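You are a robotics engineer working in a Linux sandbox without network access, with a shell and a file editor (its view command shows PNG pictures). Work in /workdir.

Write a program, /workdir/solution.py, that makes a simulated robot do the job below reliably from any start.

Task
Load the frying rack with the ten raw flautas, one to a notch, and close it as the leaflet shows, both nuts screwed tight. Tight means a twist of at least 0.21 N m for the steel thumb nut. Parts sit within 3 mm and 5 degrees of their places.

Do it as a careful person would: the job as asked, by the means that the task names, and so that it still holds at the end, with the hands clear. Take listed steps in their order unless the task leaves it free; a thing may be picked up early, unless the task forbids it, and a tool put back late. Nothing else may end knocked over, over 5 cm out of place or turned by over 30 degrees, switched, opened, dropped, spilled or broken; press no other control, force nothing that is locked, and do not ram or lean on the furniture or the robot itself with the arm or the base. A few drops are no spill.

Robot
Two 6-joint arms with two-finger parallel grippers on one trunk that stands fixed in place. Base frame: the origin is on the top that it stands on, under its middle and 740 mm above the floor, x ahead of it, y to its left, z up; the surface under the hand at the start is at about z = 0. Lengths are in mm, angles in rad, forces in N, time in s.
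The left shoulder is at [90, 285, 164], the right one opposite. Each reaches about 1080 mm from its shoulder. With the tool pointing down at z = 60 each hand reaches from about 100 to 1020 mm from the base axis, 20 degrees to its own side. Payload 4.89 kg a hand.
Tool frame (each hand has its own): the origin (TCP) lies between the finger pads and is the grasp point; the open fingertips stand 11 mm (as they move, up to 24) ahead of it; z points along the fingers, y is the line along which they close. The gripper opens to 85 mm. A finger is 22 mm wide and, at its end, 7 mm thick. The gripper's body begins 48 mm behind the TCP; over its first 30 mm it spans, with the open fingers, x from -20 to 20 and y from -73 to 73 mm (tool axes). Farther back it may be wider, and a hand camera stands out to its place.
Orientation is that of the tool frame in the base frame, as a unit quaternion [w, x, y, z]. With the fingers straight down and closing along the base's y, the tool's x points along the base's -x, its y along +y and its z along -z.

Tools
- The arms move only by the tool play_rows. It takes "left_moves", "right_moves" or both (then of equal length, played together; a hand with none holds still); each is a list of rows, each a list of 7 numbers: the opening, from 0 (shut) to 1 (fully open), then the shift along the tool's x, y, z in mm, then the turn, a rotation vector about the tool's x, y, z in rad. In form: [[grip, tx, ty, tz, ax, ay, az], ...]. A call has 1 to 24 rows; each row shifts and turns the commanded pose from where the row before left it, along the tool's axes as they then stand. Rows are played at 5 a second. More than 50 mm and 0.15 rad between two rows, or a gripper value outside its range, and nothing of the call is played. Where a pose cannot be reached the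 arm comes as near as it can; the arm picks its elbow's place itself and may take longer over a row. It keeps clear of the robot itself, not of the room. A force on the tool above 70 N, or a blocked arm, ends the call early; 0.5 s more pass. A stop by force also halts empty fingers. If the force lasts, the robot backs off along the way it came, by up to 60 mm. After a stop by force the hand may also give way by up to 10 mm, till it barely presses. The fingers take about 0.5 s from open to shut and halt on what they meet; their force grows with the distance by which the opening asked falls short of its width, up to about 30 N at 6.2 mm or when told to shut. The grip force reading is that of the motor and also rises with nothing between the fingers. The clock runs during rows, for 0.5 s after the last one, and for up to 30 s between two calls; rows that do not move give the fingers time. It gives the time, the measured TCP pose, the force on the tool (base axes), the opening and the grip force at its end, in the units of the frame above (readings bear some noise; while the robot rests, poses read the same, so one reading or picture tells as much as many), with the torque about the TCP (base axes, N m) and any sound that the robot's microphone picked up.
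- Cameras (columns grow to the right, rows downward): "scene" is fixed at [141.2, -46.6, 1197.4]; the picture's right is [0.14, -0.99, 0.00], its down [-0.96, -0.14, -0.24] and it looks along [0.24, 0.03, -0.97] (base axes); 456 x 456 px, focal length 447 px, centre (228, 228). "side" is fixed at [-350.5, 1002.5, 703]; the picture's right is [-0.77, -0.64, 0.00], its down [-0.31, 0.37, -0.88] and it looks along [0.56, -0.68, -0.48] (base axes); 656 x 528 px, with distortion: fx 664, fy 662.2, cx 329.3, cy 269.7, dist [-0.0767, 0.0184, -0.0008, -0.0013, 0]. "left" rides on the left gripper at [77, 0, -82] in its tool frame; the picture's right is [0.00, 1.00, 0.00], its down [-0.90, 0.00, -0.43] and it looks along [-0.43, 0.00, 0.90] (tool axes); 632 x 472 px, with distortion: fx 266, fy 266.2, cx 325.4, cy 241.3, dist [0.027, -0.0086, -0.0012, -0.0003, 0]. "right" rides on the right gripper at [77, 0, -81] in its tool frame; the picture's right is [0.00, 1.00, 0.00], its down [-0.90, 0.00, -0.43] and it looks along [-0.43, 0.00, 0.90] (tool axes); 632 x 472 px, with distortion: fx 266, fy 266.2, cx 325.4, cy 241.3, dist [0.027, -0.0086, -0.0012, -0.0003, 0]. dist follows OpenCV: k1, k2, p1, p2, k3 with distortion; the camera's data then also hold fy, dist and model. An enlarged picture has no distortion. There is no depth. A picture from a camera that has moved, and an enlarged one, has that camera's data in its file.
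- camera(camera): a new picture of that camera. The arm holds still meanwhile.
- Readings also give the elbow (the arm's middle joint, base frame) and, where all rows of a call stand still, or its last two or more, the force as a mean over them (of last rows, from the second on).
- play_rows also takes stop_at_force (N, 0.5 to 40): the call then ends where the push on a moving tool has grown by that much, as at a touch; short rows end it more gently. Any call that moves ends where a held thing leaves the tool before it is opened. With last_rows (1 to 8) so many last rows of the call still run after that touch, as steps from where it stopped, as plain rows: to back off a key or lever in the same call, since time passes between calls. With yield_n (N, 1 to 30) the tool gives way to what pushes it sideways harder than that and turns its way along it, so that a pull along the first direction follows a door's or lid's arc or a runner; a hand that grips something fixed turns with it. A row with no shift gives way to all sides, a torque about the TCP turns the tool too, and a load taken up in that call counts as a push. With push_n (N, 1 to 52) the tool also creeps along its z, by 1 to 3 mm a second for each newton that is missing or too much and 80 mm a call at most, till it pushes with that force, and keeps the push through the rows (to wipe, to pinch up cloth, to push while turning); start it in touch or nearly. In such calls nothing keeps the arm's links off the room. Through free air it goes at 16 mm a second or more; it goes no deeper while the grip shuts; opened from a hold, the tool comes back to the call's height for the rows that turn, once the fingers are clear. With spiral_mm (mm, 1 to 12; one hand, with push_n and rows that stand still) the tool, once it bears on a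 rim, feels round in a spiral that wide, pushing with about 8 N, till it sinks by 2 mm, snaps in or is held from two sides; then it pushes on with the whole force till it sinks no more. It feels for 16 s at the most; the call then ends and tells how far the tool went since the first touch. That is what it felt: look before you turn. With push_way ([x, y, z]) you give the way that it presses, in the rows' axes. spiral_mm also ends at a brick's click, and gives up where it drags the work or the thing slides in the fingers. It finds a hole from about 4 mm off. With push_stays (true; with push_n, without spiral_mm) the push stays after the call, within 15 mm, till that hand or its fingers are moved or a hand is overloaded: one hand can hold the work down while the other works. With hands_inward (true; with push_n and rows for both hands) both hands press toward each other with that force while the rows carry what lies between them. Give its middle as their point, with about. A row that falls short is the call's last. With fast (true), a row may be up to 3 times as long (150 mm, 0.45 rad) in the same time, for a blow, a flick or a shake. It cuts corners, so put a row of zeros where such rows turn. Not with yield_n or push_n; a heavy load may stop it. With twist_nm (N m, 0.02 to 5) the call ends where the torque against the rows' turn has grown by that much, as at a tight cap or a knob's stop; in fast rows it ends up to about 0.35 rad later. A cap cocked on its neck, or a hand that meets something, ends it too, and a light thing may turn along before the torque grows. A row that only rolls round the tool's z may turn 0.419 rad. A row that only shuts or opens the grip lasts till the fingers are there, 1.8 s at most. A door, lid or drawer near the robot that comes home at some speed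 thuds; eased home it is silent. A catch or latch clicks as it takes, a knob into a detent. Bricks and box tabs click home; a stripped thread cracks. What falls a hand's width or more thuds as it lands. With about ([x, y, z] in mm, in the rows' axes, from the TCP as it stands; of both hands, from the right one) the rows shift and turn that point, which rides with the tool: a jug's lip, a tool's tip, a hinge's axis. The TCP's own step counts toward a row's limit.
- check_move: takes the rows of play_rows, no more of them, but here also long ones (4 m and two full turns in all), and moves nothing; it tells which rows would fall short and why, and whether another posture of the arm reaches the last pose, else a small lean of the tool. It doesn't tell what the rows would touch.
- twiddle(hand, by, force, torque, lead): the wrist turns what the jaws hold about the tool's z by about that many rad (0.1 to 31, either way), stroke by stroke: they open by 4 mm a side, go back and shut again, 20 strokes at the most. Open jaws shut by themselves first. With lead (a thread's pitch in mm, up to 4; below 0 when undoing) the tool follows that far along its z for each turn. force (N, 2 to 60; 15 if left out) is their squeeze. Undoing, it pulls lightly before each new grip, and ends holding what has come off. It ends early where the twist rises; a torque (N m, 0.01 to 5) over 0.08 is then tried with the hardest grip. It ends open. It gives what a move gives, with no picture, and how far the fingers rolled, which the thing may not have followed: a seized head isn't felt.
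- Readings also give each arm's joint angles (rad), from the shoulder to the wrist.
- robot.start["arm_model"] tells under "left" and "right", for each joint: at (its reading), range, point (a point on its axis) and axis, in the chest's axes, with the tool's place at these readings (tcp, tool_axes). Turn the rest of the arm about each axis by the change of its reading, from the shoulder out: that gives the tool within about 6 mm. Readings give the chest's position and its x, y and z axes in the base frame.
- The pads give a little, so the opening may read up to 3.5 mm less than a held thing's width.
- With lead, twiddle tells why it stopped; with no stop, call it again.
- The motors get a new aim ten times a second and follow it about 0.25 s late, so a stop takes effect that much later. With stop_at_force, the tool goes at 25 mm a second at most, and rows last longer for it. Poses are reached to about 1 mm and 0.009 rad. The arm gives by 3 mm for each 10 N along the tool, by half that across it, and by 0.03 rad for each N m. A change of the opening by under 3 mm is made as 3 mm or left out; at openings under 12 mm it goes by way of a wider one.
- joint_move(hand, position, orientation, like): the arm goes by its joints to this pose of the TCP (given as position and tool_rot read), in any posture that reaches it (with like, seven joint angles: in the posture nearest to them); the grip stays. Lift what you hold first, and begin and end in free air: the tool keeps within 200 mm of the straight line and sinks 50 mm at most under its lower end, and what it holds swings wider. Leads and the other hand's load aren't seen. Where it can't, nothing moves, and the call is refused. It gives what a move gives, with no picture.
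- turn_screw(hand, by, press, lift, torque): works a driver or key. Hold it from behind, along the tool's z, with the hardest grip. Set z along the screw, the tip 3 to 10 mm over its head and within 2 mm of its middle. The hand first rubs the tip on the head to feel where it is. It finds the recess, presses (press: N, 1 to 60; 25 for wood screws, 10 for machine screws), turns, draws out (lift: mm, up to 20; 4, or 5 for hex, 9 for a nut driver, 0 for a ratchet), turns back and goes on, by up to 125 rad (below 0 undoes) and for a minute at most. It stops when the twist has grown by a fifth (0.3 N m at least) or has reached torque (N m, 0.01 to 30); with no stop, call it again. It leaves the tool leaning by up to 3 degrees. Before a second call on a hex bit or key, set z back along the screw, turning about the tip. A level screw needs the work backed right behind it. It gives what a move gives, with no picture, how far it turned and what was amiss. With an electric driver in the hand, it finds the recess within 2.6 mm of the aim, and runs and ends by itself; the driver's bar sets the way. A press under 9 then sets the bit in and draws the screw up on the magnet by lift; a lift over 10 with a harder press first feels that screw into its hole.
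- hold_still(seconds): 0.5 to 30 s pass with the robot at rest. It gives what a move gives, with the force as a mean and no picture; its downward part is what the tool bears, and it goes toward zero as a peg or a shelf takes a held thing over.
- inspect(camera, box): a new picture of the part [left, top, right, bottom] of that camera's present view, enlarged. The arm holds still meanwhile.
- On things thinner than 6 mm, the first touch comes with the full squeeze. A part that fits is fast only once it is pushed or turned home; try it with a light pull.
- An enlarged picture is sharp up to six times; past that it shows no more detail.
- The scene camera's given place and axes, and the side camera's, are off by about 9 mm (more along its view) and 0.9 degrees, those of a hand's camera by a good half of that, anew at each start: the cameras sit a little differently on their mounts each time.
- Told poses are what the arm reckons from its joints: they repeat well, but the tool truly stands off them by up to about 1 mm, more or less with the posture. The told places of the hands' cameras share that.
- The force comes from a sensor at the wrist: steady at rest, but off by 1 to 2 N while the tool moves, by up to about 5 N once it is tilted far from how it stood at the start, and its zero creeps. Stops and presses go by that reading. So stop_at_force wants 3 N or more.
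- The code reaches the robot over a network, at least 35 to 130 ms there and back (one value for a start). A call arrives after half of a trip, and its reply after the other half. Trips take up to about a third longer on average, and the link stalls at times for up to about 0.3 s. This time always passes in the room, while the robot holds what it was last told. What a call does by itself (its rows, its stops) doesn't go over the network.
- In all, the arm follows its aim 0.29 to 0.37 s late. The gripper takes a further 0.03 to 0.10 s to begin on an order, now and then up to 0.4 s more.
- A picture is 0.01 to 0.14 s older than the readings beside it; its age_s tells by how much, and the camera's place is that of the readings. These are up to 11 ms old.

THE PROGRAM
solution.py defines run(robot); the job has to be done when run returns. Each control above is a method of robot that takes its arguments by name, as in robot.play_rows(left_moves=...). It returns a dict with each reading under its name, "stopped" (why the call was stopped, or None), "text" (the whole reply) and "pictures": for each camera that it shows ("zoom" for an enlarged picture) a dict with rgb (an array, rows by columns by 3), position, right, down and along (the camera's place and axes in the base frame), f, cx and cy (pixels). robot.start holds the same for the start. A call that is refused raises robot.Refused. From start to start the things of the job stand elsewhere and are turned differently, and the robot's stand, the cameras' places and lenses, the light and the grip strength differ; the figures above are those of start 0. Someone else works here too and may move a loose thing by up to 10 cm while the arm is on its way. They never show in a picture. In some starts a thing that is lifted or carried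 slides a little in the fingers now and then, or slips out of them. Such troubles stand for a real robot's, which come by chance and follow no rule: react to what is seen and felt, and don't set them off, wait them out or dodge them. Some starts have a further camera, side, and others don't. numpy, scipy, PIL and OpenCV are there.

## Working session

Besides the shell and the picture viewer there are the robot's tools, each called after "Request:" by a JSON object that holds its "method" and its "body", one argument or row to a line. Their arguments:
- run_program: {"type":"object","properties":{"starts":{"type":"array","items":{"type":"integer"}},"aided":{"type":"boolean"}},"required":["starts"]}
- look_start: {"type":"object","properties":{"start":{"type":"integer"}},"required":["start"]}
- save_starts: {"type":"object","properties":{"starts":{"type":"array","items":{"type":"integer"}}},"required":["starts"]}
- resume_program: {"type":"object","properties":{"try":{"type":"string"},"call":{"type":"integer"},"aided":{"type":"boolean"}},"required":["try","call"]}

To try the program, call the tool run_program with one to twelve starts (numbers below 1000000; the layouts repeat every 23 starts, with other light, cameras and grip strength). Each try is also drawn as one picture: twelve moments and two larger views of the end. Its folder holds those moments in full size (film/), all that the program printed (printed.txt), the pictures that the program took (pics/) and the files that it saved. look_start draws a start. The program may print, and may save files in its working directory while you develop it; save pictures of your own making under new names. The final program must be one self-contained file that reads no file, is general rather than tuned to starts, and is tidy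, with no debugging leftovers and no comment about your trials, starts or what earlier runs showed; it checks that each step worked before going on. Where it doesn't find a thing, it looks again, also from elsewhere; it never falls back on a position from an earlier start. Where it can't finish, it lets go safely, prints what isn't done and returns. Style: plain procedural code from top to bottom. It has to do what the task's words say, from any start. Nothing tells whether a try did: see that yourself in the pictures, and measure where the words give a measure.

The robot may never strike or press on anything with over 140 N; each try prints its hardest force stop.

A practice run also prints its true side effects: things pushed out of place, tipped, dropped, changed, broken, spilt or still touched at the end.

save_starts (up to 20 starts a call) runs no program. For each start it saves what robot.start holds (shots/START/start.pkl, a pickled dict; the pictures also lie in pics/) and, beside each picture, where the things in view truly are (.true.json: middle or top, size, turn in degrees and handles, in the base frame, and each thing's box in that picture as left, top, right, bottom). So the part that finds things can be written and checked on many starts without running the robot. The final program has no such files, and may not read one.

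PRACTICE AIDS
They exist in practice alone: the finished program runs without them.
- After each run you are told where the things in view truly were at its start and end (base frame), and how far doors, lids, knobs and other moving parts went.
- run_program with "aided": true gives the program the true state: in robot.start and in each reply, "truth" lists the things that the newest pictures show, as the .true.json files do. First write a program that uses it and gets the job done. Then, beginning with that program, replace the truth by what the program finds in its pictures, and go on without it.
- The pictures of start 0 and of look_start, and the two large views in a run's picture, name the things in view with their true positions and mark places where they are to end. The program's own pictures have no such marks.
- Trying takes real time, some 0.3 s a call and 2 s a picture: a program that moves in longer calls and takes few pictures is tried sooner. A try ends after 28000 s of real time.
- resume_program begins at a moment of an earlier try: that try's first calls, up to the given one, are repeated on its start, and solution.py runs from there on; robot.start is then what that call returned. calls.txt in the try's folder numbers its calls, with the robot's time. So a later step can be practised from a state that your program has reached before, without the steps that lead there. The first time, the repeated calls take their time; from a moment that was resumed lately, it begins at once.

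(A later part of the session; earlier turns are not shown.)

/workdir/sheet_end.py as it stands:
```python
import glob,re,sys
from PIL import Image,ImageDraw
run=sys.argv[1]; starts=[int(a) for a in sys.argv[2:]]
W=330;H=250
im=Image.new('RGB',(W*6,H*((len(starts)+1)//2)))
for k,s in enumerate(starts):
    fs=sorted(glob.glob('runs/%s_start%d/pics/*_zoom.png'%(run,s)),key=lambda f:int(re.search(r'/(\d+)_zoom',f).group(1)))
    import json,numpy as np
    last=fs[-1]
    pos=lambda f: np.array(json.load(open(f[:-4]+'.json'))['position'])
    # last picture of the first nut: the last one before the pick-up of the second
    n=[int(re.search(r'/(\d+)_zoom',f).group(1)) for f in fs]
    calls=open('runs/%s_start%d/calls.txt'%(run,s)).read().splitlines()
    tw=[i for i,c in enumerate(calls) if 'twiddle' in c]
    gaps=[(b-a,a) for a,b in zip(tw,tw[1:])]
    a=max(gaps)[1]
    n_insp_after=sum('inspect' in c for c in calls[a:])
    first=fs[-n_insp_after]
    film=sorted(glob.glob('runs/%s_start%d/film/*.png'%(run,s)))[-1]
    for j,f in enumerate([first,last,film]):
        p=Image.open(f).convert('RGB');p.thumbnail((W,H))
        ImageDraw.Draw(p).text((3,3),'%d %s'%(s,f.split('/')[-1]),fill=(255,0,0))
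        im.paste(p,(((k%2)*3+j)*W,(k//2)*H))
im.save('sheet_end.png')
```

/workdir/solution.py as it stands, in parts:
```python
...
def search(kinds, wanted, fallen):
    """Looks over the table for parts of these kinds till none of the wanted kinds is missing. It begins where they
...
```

```bash
cd /workdir && sed -n '/^def filling_shown/,$p' solution.py
```

```text
def filling_shown(picture, flauta, slides):
    """For each slide of a flauta along itself, the share of its nearer end that shows the red of the filling."""
    side = np.sign(apply(inverse(flauta["frame"]), place_of(picture))[0])
    face = [[side * (FLAUTA_END + 1.5), y, z] for y, z in itertools.product((-5, -2.5, 0, 2.5, 5), (-4, -2, 0, 2, 4))]
    points = apply(flauta["frame"], (np.outer(slides, [1, 0, 0])[:, None] + face).reshape(-1, 3))
    red, green, _ = sample(picture["rgb"], project(picture, points)).astype(float).T
    shows = ~hidden(points, place_of(picture), solids_but(flauta) + picture["hands"], 3.0)
    return (shows & (red > 1.8 * green + 3)).reshape(len(slides), -1).mean(1)


def slide_of(flauta, pictures):
    """How far a flauta in the closed rack lies along itself. It counts as in line unless its filling shows clearly
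    better elsewhere."""
    slides = np.arange(-40.0, 41.0)
    shown = np.mean([filling_shown(picture, flauta, slides) for picture in pictures], 0)
    best = slides[np.argmax(shown + 0.15 * (abs(slides) < 2))]
    return np.average(slides, weights=(shown ** 2 + 1e-6) * (abs(slides - best) < 5))


def push_back(flauta, slide):
    """Pushes the end of a flauta that sticks out of the rack back into line, with the tips of the shut fingers."""
    out = np.sign(slide) * flauta["frame"][:3, 0]
    end, room = place_of(flauta) + FLAUTA_END * out, shift(*(abs(slide) + 12) * out)
    for _ in hands_for([flauta]):
        options, solids = [], obstacles(flauta)
        for side, lean in itertools.product((-1, 1), (0.35, 0.5, 0.65)):
            tips = pointing(end - [0, 0, 2], np.arctan2(*side * out[1::-1]), side * lean)
            T = tips @ shift(x=-11 * side, z=-fingertip(0))
            options.append((effort(T) + lean, T))
        set_opening(0)
        for _, T in best_first(options, lambda option: way_in([room @ option[1], option[1]], 0, solids)):
            if reachable(room @ T @ shift(z=-130), room @ T, T):
                travel(room @ T @ shift(z=-130))
                follow_rack(shoot(end, 150), 0.9, False)
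                T = shift(*place_of(flauta) + FLAUTA_END * out - end) @ T
                if not feel(room @ T, 4):
                    feel(T, 3, step=1.5)
                return move(room @ T, room @ T @ shift(z=-130))


def line_up():
    """Looks at the flautas from both sides of the closed rack: a falling part may have knocked one along its notch."""
    pictures = []
    for side in (-1, 1):
        ends = apply(S["rack"]["frame"], [0, side * FLAUTA_END, 40])
        picture = look_at(ends, 290, 125, slant=-0.35 * side * S["rack"]["frame"][:3, 0])
        if picture:
            follow_rack(picture, 1.5, False)
            pictures.append(picture)
    if not pictures:
        raise GiveUp("the ends of the flautas can't be looked at")
    slide, flauta = max(((slide_of(part, pictures), part) for part in parts_of("flauta")), key=lambda s: abs(s[0]))
    S["in line"] = abs(slide) < MOST_SLIDE
    if not S["in line"]:
        flauta["pushes"] = flauta.get("pushes", 0) + 1
        if flauta["pushes"] > 3:
            raise GiveUp("a flauta lies %.0f mm out of line" % abs(slide))
        print("Pushing back a flauta that lies %.0f mm out of line." % abs(slide))
        push_back(flauta, slide)


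# ---------------------------------------------------------------- the job

def leaflet():
    """What goes into the rack, in its order: the kind of each part and its seat in the rack's frame. The notches are
    filled from the right, so that no flauta is carried over the others."""
    def flautas(z):
        return [("flauta", flat(x, 0, z, np.pi / 2)) for x in NOTCHES[::1 if S["rack"]["frame"][1, 0] > 0 else -1]]

    def pair(kind, z):
        return [(kind, shift(x, 0, z)) for x in (-POST, POST)]

    return (flautas(25.5) + pair("spacer", 28.5) + [("tier", shift(z=43.5))] + flautas(63.5) + pair("spacer", 66.5)
            + [("grid", shift(z=81.5)), ("handle", shift(z=89.5))] + pair("nut", 108.5))


def steps_left():
    """The steps of the leaflet that aren't done; after them one without a seat, to see that the flautas are in line."""
    done = [part["seat"][:3, 3] for part in S["parts"] if "seat" in part and part.get("tight", part["kind"] != "nut")]
    left = [(kind, seat) for kind, seat in leaflet() if not any(norm(seat[:3, 3] - place) < 1 for place in done)]
    return left if left or S["in line"] else [("flauta", None)]


def work_on(kind, seat):
    """Does what comes next on the way to getting a part of this kind onto its seat."""
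    if S["rack is"] == "lost":
        if S["held"] and kind in PLATES:
            set_down()
        return find_rack()
    if S["to confirm"]:
        return confirm()
    for nut in parts_of("nut"):
        if "seat" in nut and not nut.get("tight"):
            return screw_on(nut)
    if seat is None:
        return line_up()
    if not S["held"]:
        if kind in S["to seek"] or not loose(kind):
            if S["searches"] > 7 or S["not found"].count(kind) > 2:
                raise GiveUp("no %s is to be found within reach" % kind)
            S["searches"] += 1
            search(SMALL if kind in SMALL else PLATES if kind in PLATES else [kind], [kind], True)
        if not loose(kind):
            S["not found"].append(kind)
            raise Setback("no %s was seen" % kind)
        in_the_way = [part for part in loose(kind) if distance(SHAPES["base"][0], apply(
            inverse(S["rack"]["frame"]), part_skin(part) * [1, 1, 0])).min() < 8]
        take(in_the_way or loose(kind))
    choice = S["held"]["tries"] < 3 and fits_as_held(kind, S["held"]["in hand"][:3, 2]) and choose_seat(seat)
    if choice:
        put_in(*choice)
    else:
        set_down()


def back_off():
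    """Takes the hand out of whatever it was doing. A part that was lost right over its seat may well be on it."""
    part = S["held"]
    over_it = part and "bound for" in part and norm((S["rack"]["frame"] @ part["bound for"] - part["frame"])[:2, 3]) < 6
    if part and not holds(part):
        S["held"] = None
        if over_it:
            part.update(rise=THREAD_START, stopped=False)
            count_as_seated(part)
        else:
            forget(part)
    elif part and part["tries"] == (1 if part["kind"] in PLATES else 2):
        S["rack is"] = "lost"
    ways_out = [raised(aim(), 190), aim() @ shift(z=-70)][::1 if over_it else -1] if aim()[2, 3] < 190 else []
    for T in filter(passes, ways_out):
        with contextlib.suppress(FellShort):
            play(route([T], 14.0))
            return


def set_up(robot):
    start = robot.start
    rack = dict(kind="base", frame=shift(340, 20))
    S.update(robot=robot, reading=start, hand="right", held=None, parts=[], rack=rack, aim={}, floor={},
             opening={hand: FULL_OPENING for hand in SIDE}, mount={hand: np.eye(4) for hand in SIDE},
             shoulders={hand: np.add(start["arm_model"][hand]["point"][0], start["chest position"]) for hand in SIDE})
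    S.update({"to confirm": [], "to seek": set(), "last seen": {}, "not found": [], "searches": 0, "rack is": "lost"})
    S.update({"in line": False}, lens={hand: start["pictures"][hand] for hand in SIDE}, random=np.random.default_rng(0))


def survey():
    """Calibrates both cameras and finds all parts."""
    use("right")
    find_rack()
    if missing("base"):
        S["parts"].append(S["rack"])
    calibrate()
    search(PLATES, PLATES, False)
    find_under(loose(*PLATES), "tray")
    search(SMALL, SMALL, False)
    use("left")
    calibrate()
    search(["flauta"], ["flauta"], False)
    find_under(loose("flauta"), "board")
    S["homes"] = [dict(part) for part in loose("flauta", *PLATES)]
    S["rack is"] = "known"


def load_and_close():
    attempts, setbacks, troubled = [], [], False
    while steps_left():
        step = len(steps_left())
        attempts.append(step)
        S["setbacks"] = setbacks.count(step)
        if attempts.count(step) > 30:
            raise GiveUp("a %s wouldn't go into its place" % steps_left()[0][0])
        try:
            if troubled:
                back_off()
            troubled = False
            if "homes" not in S:
                survey()
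            work_on(*steps_left()[0])
        except Setback as setback:
            print("Trying again:", setback)
            setbacks.append(step)
            troubled = True


def stand_clear():
    """Puts down what is still held and takes both hands aside."""
    for _ in range(3):
        try:
            back_off()
            if S["held"]:
                set_down()
            use("left")
            return use("right")
        except (GiveUp, Setback) as why:
            print("The hands aren't clear yet:", why)


def run(robot):
    set_up(robot)
    try:
        load_and_close()
        print("The rack is loaded and closed, and both nuts are tight.")
    except GiveUp as why:
        print("Stopped, as %s. Not yet in place: %s." % (why, ", ".join(kind for kind, _ in steps_left())))
    stand_clear()
```

```bash
cd /workdir && sed -i '$d' meas3.py && sed -i '$d' meas3.py && sed -i '$d' meas3.py && sed -i '$d' meas3.py && tail -5 meas2.py >> meas3.py && python3 meas3.py; python3 - <<'EOF'
from PIL import Image, ImageDraw
ids=[157,258,277,303,367,380,394,398,414,419,453,479,843,849,873,877]
W,H=400,300
im=Image.new('RGB',(W*4,H*4))
for k,i in enumerate(ids):
    p=Image.open('runs/073_start294/pics/%03d_zoom.png'%i).convert('RGB'); p.thumbnail((W,H))
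    ImageDraw.Draw(p).text((3,3),str(i),fill=(0,255,255))
    im.paste(p,((k%4)*W,(k//4)*H))
im.save('s294.png')
EOF
python3 sheet_end.py 073 291 292 293 294 295 296 297 298 299 300 301 302
```

```text
291 notches filled 10 worst 2.3 mm (sideways -1.4, lengthwise 1.8)
292 notches filled 10 worst 1.7 mm (sideways -1.7, lengthwise 0.4)
293 notches filled 10 worst 1.7 mm (sideways 1.7, lengthwise 0.3)
294 notches filled 10 worst 18.4 mm (sideways 10.4, lengthwise -15.1)
295 notches filled 10 worst 1.9 mm (sideways 0.7, lengthwise -1.8)
296 notches filled 10 worst 2.4 mm (sideways 2.1, lengthwise -1.3)
297 notches filled 10 worst 1.9 mm (sideways -1.0, lengthwise 1.6)
298 notches filled 10 worst 1.5 mm (sideways -1.1, lengthwise -1.0)
299 notches filled 10 worst 1.5 mm (sideways -0.7, lengthwise -1.2)
300 notches filled 10 worst 2.4 mm (sideways -2.4, lengthwise 0.2)
301 notches filled 10 worst 1.8 mm (sideways -1.7, lengthwise -0.6)
302 notches filled 10 worst 1.4 mm (sideways 0.7, lengthwise -1.2)
```

View /workdir/s294.png

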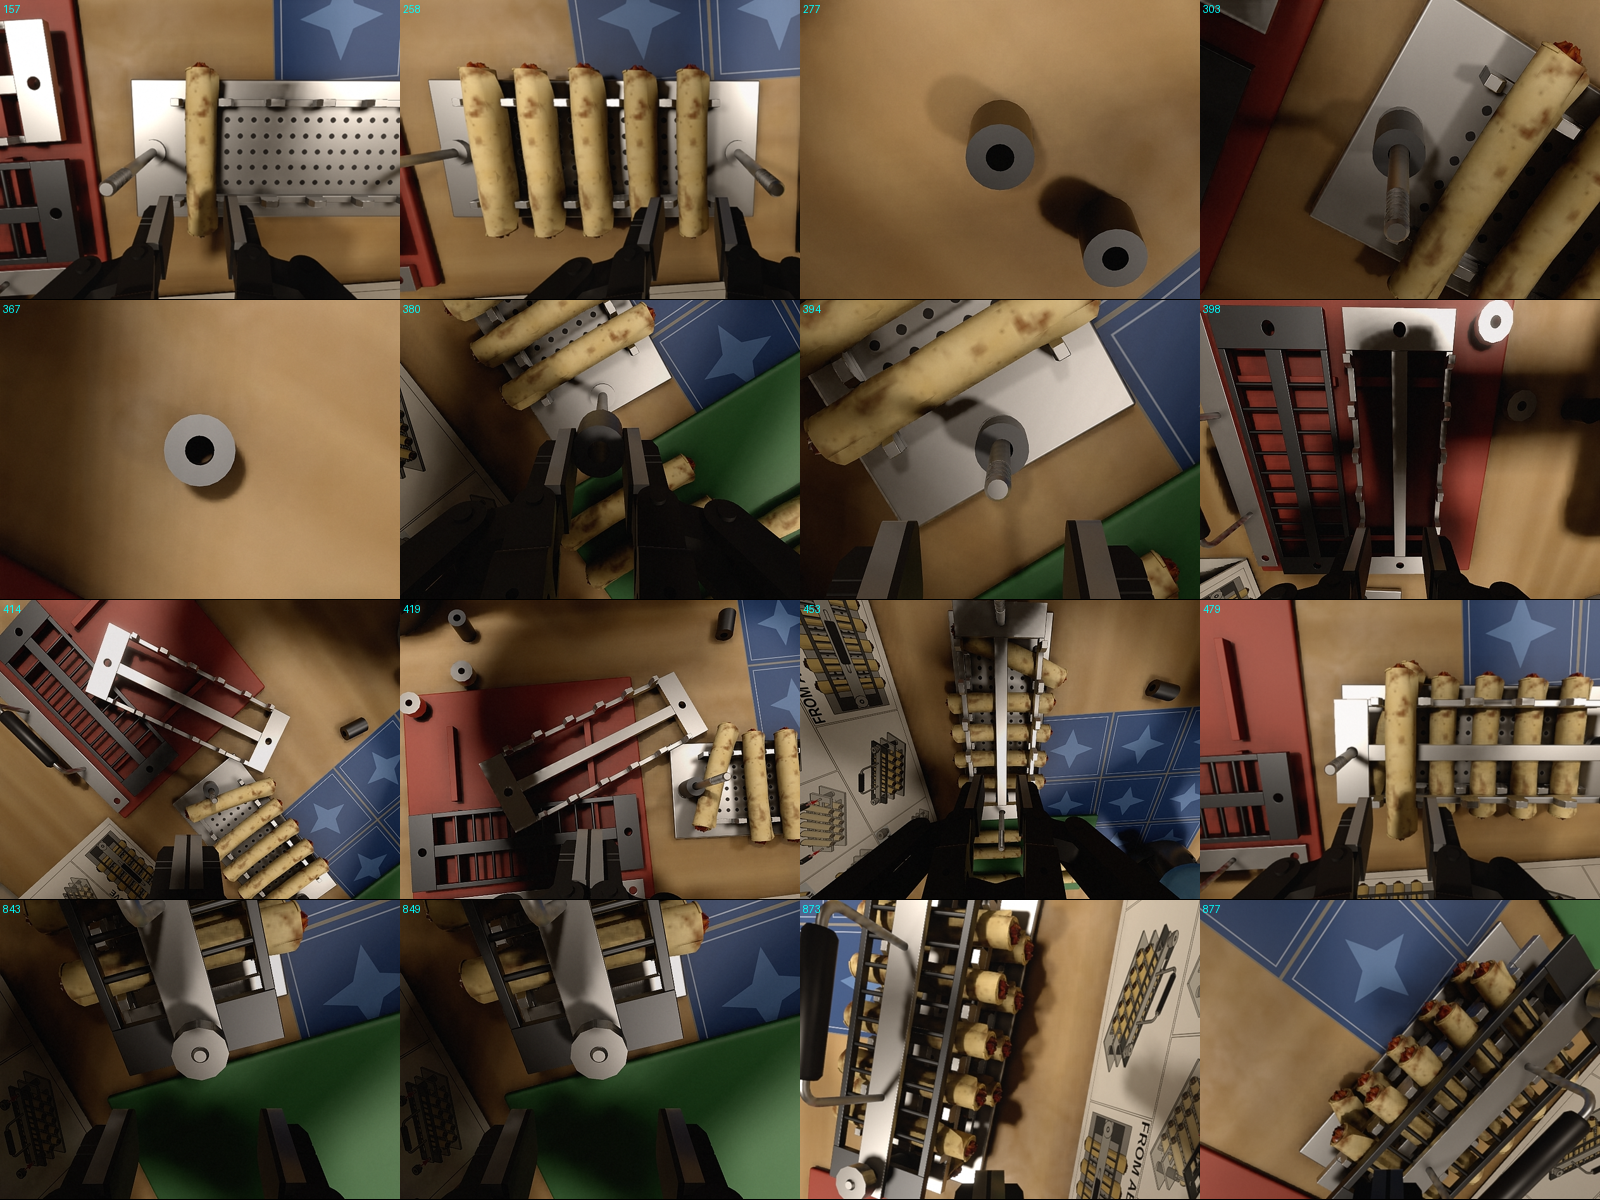

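View /workdir/sheet_end.png

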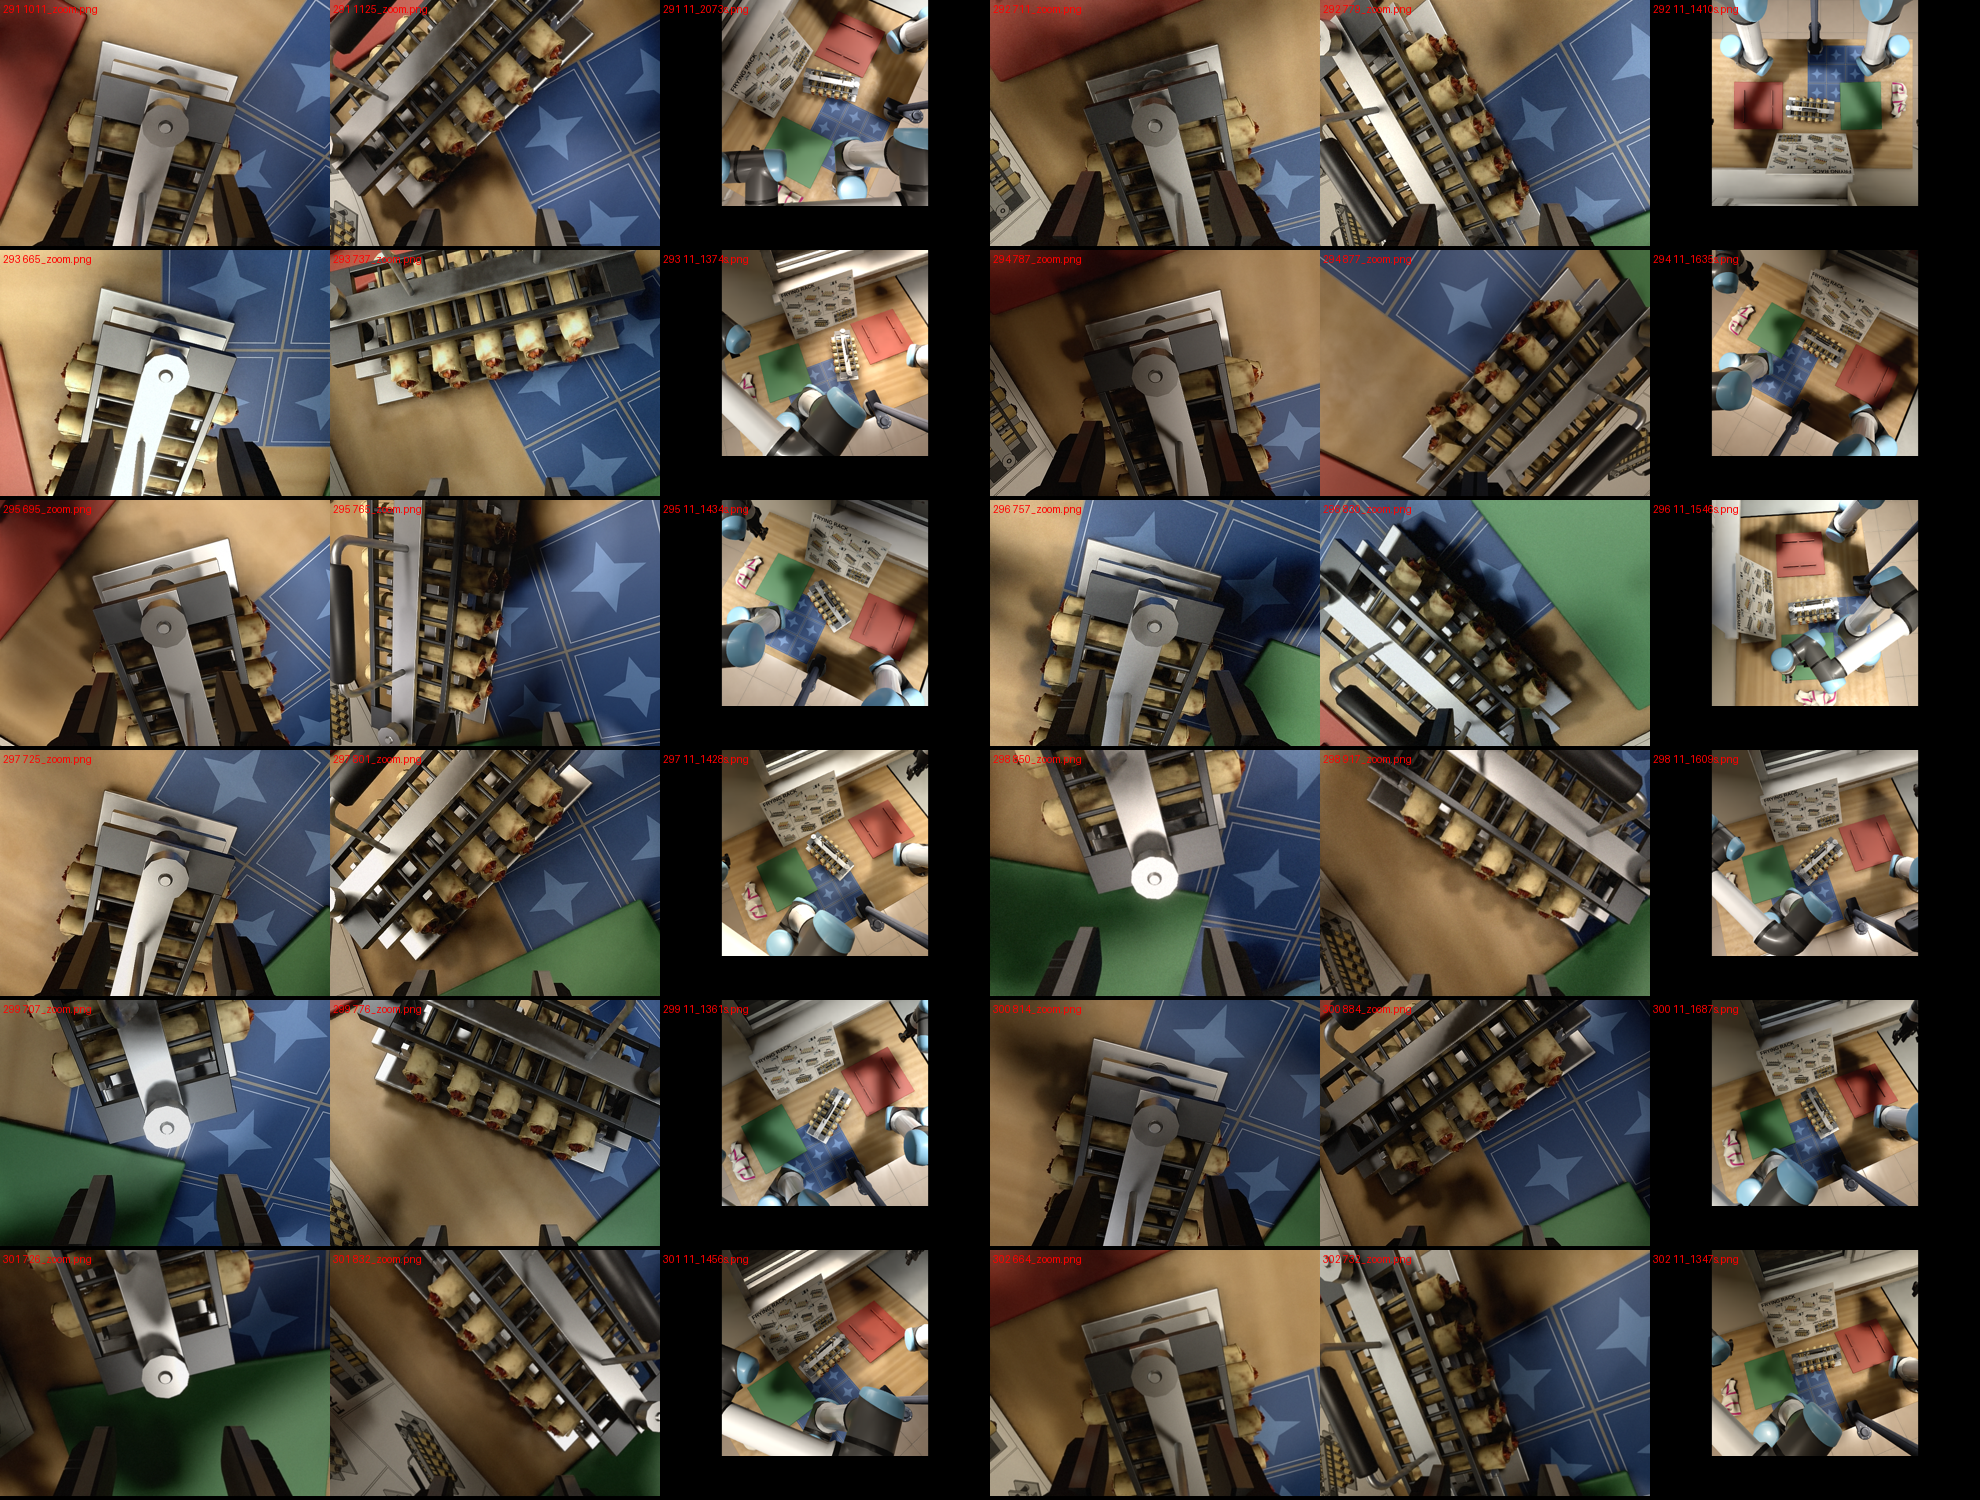

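```bash
cd /workdir && sed -n '/^def forget/,/^def /p' solution.py; sed -n '/^def put_in/,/^def twiddle/p' solution.py; sed -n '/^def search/,/^def find_under/p' solution.py; grep -n '"to confirm"' solution.py; sed -n 398,424p runs/073_start294/calls.txt; grep -c "left the fingers" runs/073_start*/printed.txt
```

```text
def forget(part):
    S["parts"] = [other for other in S["parts"] if other is not part]
    S["last seen"][part["kind"]] = place_of(part)[:2]
    S["to seek"].add(part["kind"])


def move_rack(frame):
def put_in(seat, drop):
    """Lowers the held part onto its seat in the rack, or to drop above it, and lets it go."""
    part = S["held"]
    kind, underside = part["kind"], apply(seat, kind_skin(part["kind"]))[:, 2].min()
    high, low = POST_TOP + 40 - underside, 24 if kind == "flauta" else POST_TOP + 10 - underside
    part["tries"] += 1
    part["bound for"] = seat
    travel(over_seat(part, seat, high))
    for rise, slack, margin in ((high, 2.0, 90), (low, 0.8, 50)):
        if rise == low and feel(over_seat(part, seat, low), 4):
            raise Setback("the %s met something above the rack" % kind)
        picture = shoot(part_skin(part), margin)
        follow_rack(picture, slack, kind != "flauta")
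        if not look_in_hand(picture) and rise == low and S["setbacks"] < 4:
            raise Setback("the %s doesn't show between the fingers" % kind)
    S["rack is"] = "known"
    move(over_seat(part, seat, low - 3))
    if kind == "flauta":
        feel(over_seat(part, seat, 0), 3, step=2.0)
        if height_over(seat) > 9:
            raise Setback("the flauta didn't go into its notch")
    else:
        rest = THREAD_START if kind == "nut" else drop
        last = rest if drop > 3 else rest + 4
        stops = np.array([POST_TOP - 2, POST_TOP - 6, SEAM + 3, SEAM - 1.5, SEAM - 5]) - underside
        if kind in PLATES:
            stops = np.linspace(stops[0], stops[-1], 10)
        slide_down(seat, [*stops[stops > last + 1], last], rest)
    if kind != "nut":
        let_go()
    S["held"] = None
    count_as_seated(part)
    if kind != "nut":
        move(over_seat(part, seat, max(low + 25, 70)))


def count_as_seated(part):
    """Takes a part to be on the seat that it was bound for, till a look tells otherwise."""
    seat = part.pop("bound for")
    part.update(seat=seat, frame=S["rack"]["frame"] @ seat, placings=part.get("placings", 0) + 1, askew=False)
    if part["kind"] != "nut":
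        S["to confirm"] = [other for other in parts_of(part["kind"]) if "seat" in other and (
            other is part or part["kind"] == "flauta" and abs(other["seat"][2, 3] - seat[2, 3]) < 1)]


def confirm():
    """Sees that the parts just placed sit on their seats, from up to three sides; one that doesn't is loose again."""
    kind = S["to confirm"][0]["kind"]
    points = np.concatenate([part_skin(part) for part in S["to confirm"]])
    for twist in (None, 0.0, 0.9):
        picture = shoot(points, 50) if twist is None else look_at(points.mean(0), 280, 130, twist)
        if picture:
            follow_rack(picture, 1.5, False)
            found = [as_seen(part, picture, 1.5 if twist is None else 3.5) for part in S["to confirm"]]
            astray = [(part, seen) for part, seen in zip(S["to confirm"], found) if not sits(part, seen)]
            S["to confirm"] = [part for part, _ in astray]
        if not S["to confirm"]:
            return
    S["to confirm"] = []
    for part, seen in astray:
        part.update({"frame": seen["frame"], "askew": True, "bound for": part.pop("seat")})
        if seen["likeness"] < least_likeness(kind) - 0.1:
            forget(part)
    raise Setback("a %s isn't on its seat" % kind)


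def as_seen(part, picture, slack):
    """A part that counts as seated, as a picture shows it. The ends of a plate may have stayed up the posts."""
    others, rises = solids_but(part), np.arange(0, POST_TOP + 5 - place_of(part)[2], 5)
    seen = fitted(dict(part, askew=False), [picture], slack, others)
    if part["kind"] not in PLATES:
        return seen
    frames = [part["frame"] @ shift(z=(a + b) / 2) @ turn(y=np.arctan((a - b) / 2 / POST))
              for a, b in itertools.product(rises, repeat=2)]
    frames.sort(key=lambda T: -likeness(picture, dict(part, frame=T, play=2.5), others))
    stuck = likeliest_first(fit(dict(part, frame=T), [picture], [3, 3, 3, 0.08, 0.015, 0.02], T, others)
                            for T in frames[:6])[0]
    return stuck if stuck["likeness"] > seen["likeness"] + 0.08 else seen


def sits(part, seen):
    """Whether a part is seen where it counts as seated. Notches and posts leave it play in one direction at most.
    Nothing holds a flauta along itself, so there it has a closer limit; the limits ease with each placing."""
    error = abs(inverse(part["frame"]) @ seen["frame"])
    (along, across, up), tilt = error[:3, 3], error[2, 0] * (part["kind"] in PLATES)
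    most_along = (1.0 if part["kind"] == "flauta" else 1.8) + 0.6 * part["placings"]
    return (seen["likeness"] > least_likeness(part["kind"]) - 0.2 and along < most_along
            and across < 5 and up < 3.5 and tilt < 0.025)


def twiddle(by, twist):
def search(kinds, wanted, fallen):
    """Looks over the table for parts of these kinds till none of the wanted kinds is missing. It begins where they
    were last seen, unless that has led nowhere. With fallen, they may also lie askew and on top of other things, but
    not at the far end of the table."""
    away, margin, spacing = (400, 150, 230) if kinds[0] in SMALL else (450, 230, 260)
    hint, mistakes = np.array(FIRST_LOOK[kinds[0]]), {0.0: [], 0.8: []}
    if S["searches"] % 3:
        hint = S["last seen"].get(max(wanted, key=missing), hint)
    for spot, twist in sorted(itertools.product(spots(hint, spacing)[:12 if fallen else None], mistakes),
                              key=lambda view: norm(view[0][:2] - hint) + (250 if fallen else 500) * view[1]):
        picture = any(map(missing, wanted)) and look_for(kinds[0], spot, away, margin, twist)
        if picture:
            whole = dict(picture, known=())
            for part in loose(*kinds):
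                if norm(place_of(part) - spot) < 160 and shows_whole(picture, part):
                    if fitted(part, [whole], 3, solids_but(part))["likeness"] < 0.35:
                        forget(part)
            for n in range(4 if fallen else 3 if twist else 1):
                note_all(picture, kinds, spot, n, fallen, mistakes[twist])
    S["to seek"] -= set(wanted)


def find_under(parts, kind):
1129:        if S["to confirm"] and S["to confirm"][0]["kind"] in PLATES:
1130:            forget(S["to confirm"].pop())
1642:        S["to confirm"] = [other for other in parts_of(part["kind"]) if "seat" in other and (
1648:    kind = S["to confirm"][0]["kind"]
1649:    points = np.concatenate([part_skin(part) for part in S["to confirm"]])
1654:            found = [as_seen(part, picture, 1.5 if twist is None else 3.5) for part in S["to confirm"]]
1655:            astray = [(part, seen) for part, seen in zip(S["to confirm"], found) if not sits(part, seen)]
1656:            S["to confirm"] = [part for part, _ in astray]
1657:        if not S["to confirm"]:
1659:    S["to confirm"] = []
1823:    if S["to confirm"]:
1875:    S.update({"to confirm": [], "to seek": set(), "last seen": {}, "not found": [], "searches": 0, "rack is": "lost"})
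398 605.5 s play_rows
399 606.9 s play_rows
400 608.3 s play_rows
401 609.6 s play_rows
402 611.0 s play_rows
403 612.4 s play_rows
404 613.8 s play_rows
405 618.5 s play_rows
406 620.4 s play_rows
407 621.8 s play_rows
408 623.4 s play_rows
409 623.5 s inspect
410 634.1 s check_move
411 637.9 s play_rows
412 639.5 s play_rows
413 639.7 s check_move
414 639.9 s check_move
415 641.8 s play_rows
416 642.0 s inspect
417 646.5 s play_rows
418 646.6 s inspect
419 648.1 s play_rows
420 651.4 s play_rows
421 652.8 s play_rows
422 654.4 s play_rows
423 654.6 s check_move
424 655.0 s check_move
runs/073_start291/printed.txt:4
runs/073_start292/printed.txt:2
runs/073_start293/printed.txt:0
runs/073_start294/printed.txt:3
runs/073_start295/printed.txt:0
runs/073_start296/printed.txt:0
runs/073_start297/printed.txt:0
runs/073_start298/printed.txt:4
runs/073_start299/printed.txt:0
runs/073_start300/printed.txt:2
runs/073_start301/printed.txt:0
runs/073_start302/printed.txt:0
```

```bash
cd /workdir && cmp solution.py runs/073_start302/solution.py && echo "same file as run" && sed -n '/^def twiddle/,/^def filling_shown/p' solution.py | head -42 && python3 - <<'EOF'
import glob,re
from PIL import Image,ImageDraw
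W,H=300,228
im=Image.new('RGB',(W*6,H*4))
for k,s in enumerate(range(291,303)):
    fs=sorted(glob.glob('runs/073_start%d/pics/*_zoom.png'%s),key=lambda f:int(re.search(r'/(\d+)_zoom',f).group(1)))
    calls=open('runs/073_start%d/calls.txt'%s).read().splitlines()
    tw=[i for i,c in enumerate(calls) if 'twiddle' in c]
    a=max((b-a,a) for a,b in zip(tw,tw[1:]))[1]
    for j,i in enumerate((a,tw[-1])):
        f=fs[-sum('inspect' in c for c in calls[i:])]
        p=Image.open(f).convert('RGB');p.thumbnail((W,H))
        ImageDraw.Draw(p).text((3,3),'%d nut %d'%(s,j+1),fill=(0,255,255))
        im.paste(p,(((k%3)*2+j)*W,(k//3)*H))
im.save('sheet_nuts.png')
EOF
```

```text
same file as run
def twiddle(by, twist):
    """Turns the nut between the fingers by so many rad, or till it is tight. Gives whether the twist got there."""
    reply = call("twiddle", hand=S["hand"], by=by, force=15, torque=twist, lead=np.copysign(PITCH_OF_THREAD, by))
    S["opening"][S["hand"]], S["aim"][S["hand"]] = float(reading("width")), tool()
    return "torque" in (reply["stopped"] or "")


def screw_on(nut):
    """Gives the nut that was last put on a post some turns. It is tight once the twist is reached on its seat."""
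    if "rise" in nut:
        over = over_seat(nut, nut["seat"], 70)
        if norm(tool()[:3, 3] - over[:3, 3]) > 15:
            travel(over)
        set_opening(WIDTH["nut"] + SPARE["nut"])
        picture = shoot(part_skin(nut), 60)
        follow_rack(picture, 1.0, True)
        lifted = dict(nut, frame=shift(z=nut["rise"]) @ nut["frame"])
        seen = fit(lifted, [picture], [0.7, 0.7, 2.5, 0, 0, 0], others=solids_but(nut))
        if seen["likeness"] < 0.35:
            forget(nut)
            raise Setback("the nut isn't on its post")
        nut["rise"] = place_of(seen)[2] - place_of(nut)[2]
        if nut["stopped"] and nut["rise"] < 2.5:
            nut["tight"] = True
            return
        grip = seen["frame"] @ inverse(nut["in hand"])
        move(shift(z=25) @ grip)
        if feel(grip, 4, step=3.5):
            raise Setback("the fingers met something beside the nut")
        if nut["stopped"]:
            twiddle(-6, TWIST)
    nut.update(rise=nut.get("rise", THREAD_START), stopped=False, rounds=nut.get("rounds", 0) + 1)
    before = tool()[2, 3]
    nut["stopped"] = twiddle(25, TWIST if nut["rounds"] < 6 else LEAST_TWIST)
    nut["rise"] = max(nut["rise"] + tool()[2, 3] - before, 0)
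    move(over_seat(nut, nut["seat"], 70))


# ---------------------------------------------------------------- the last look
FLAUTA_END = 66.0  # from its middle
MOST_SLIDE = 2.5  # how far along its notch a flauta may seem to lie
```

View /workdir/sheet_nuts.png

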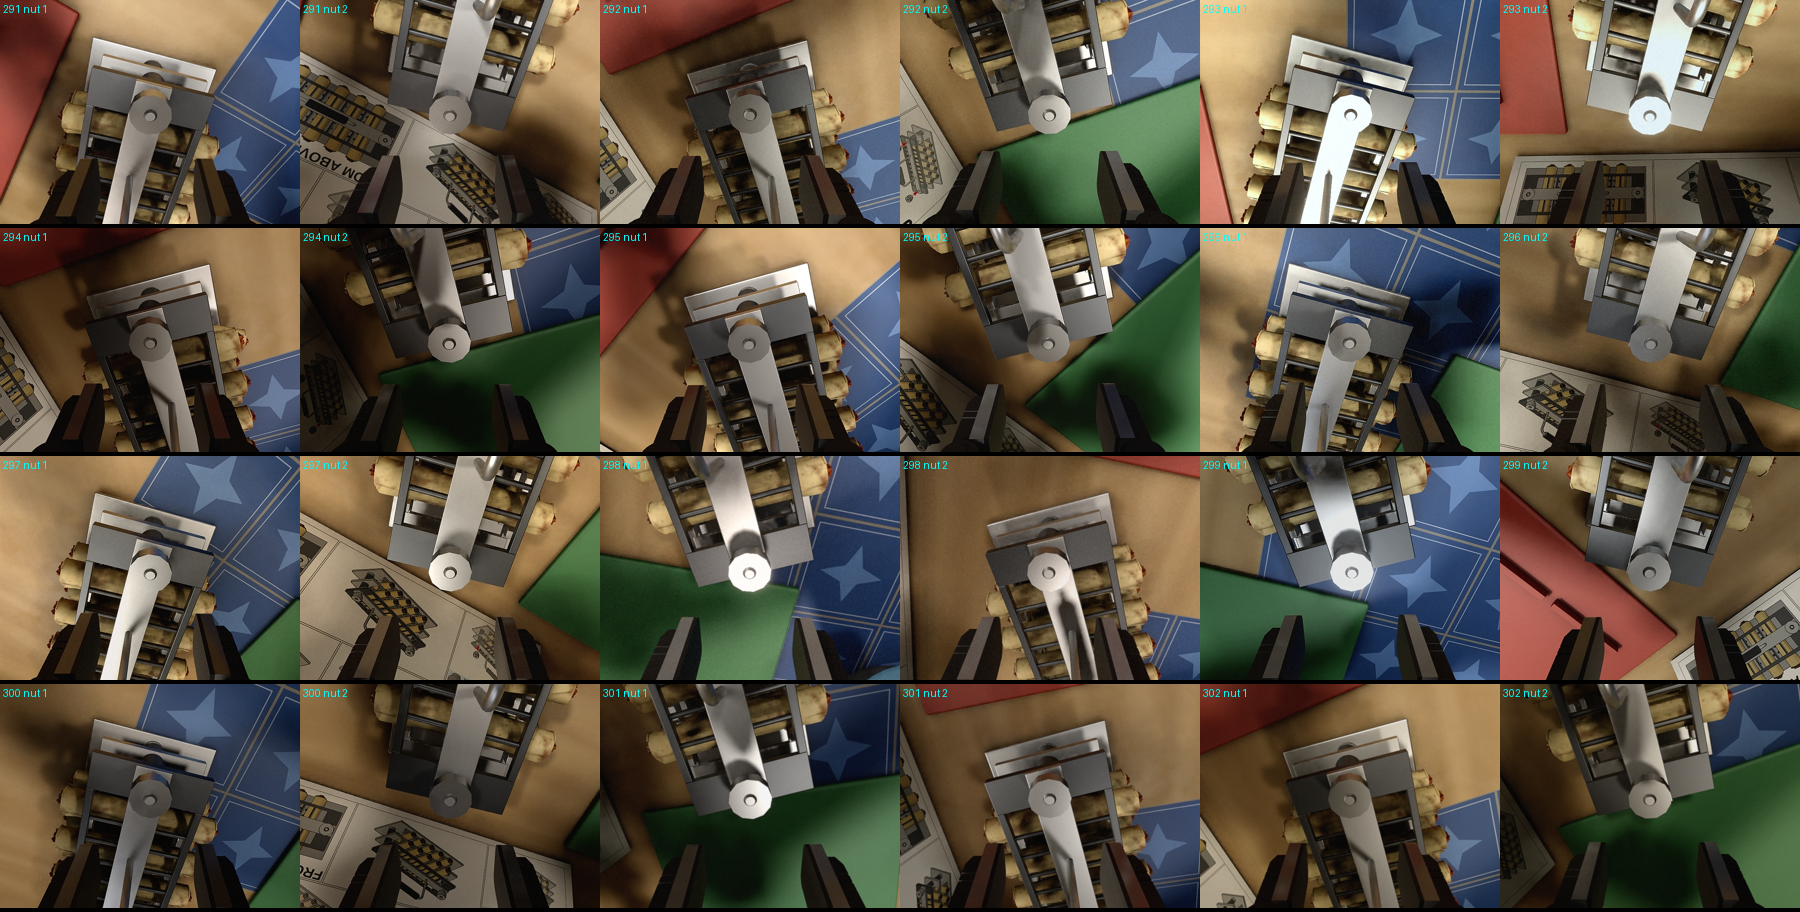

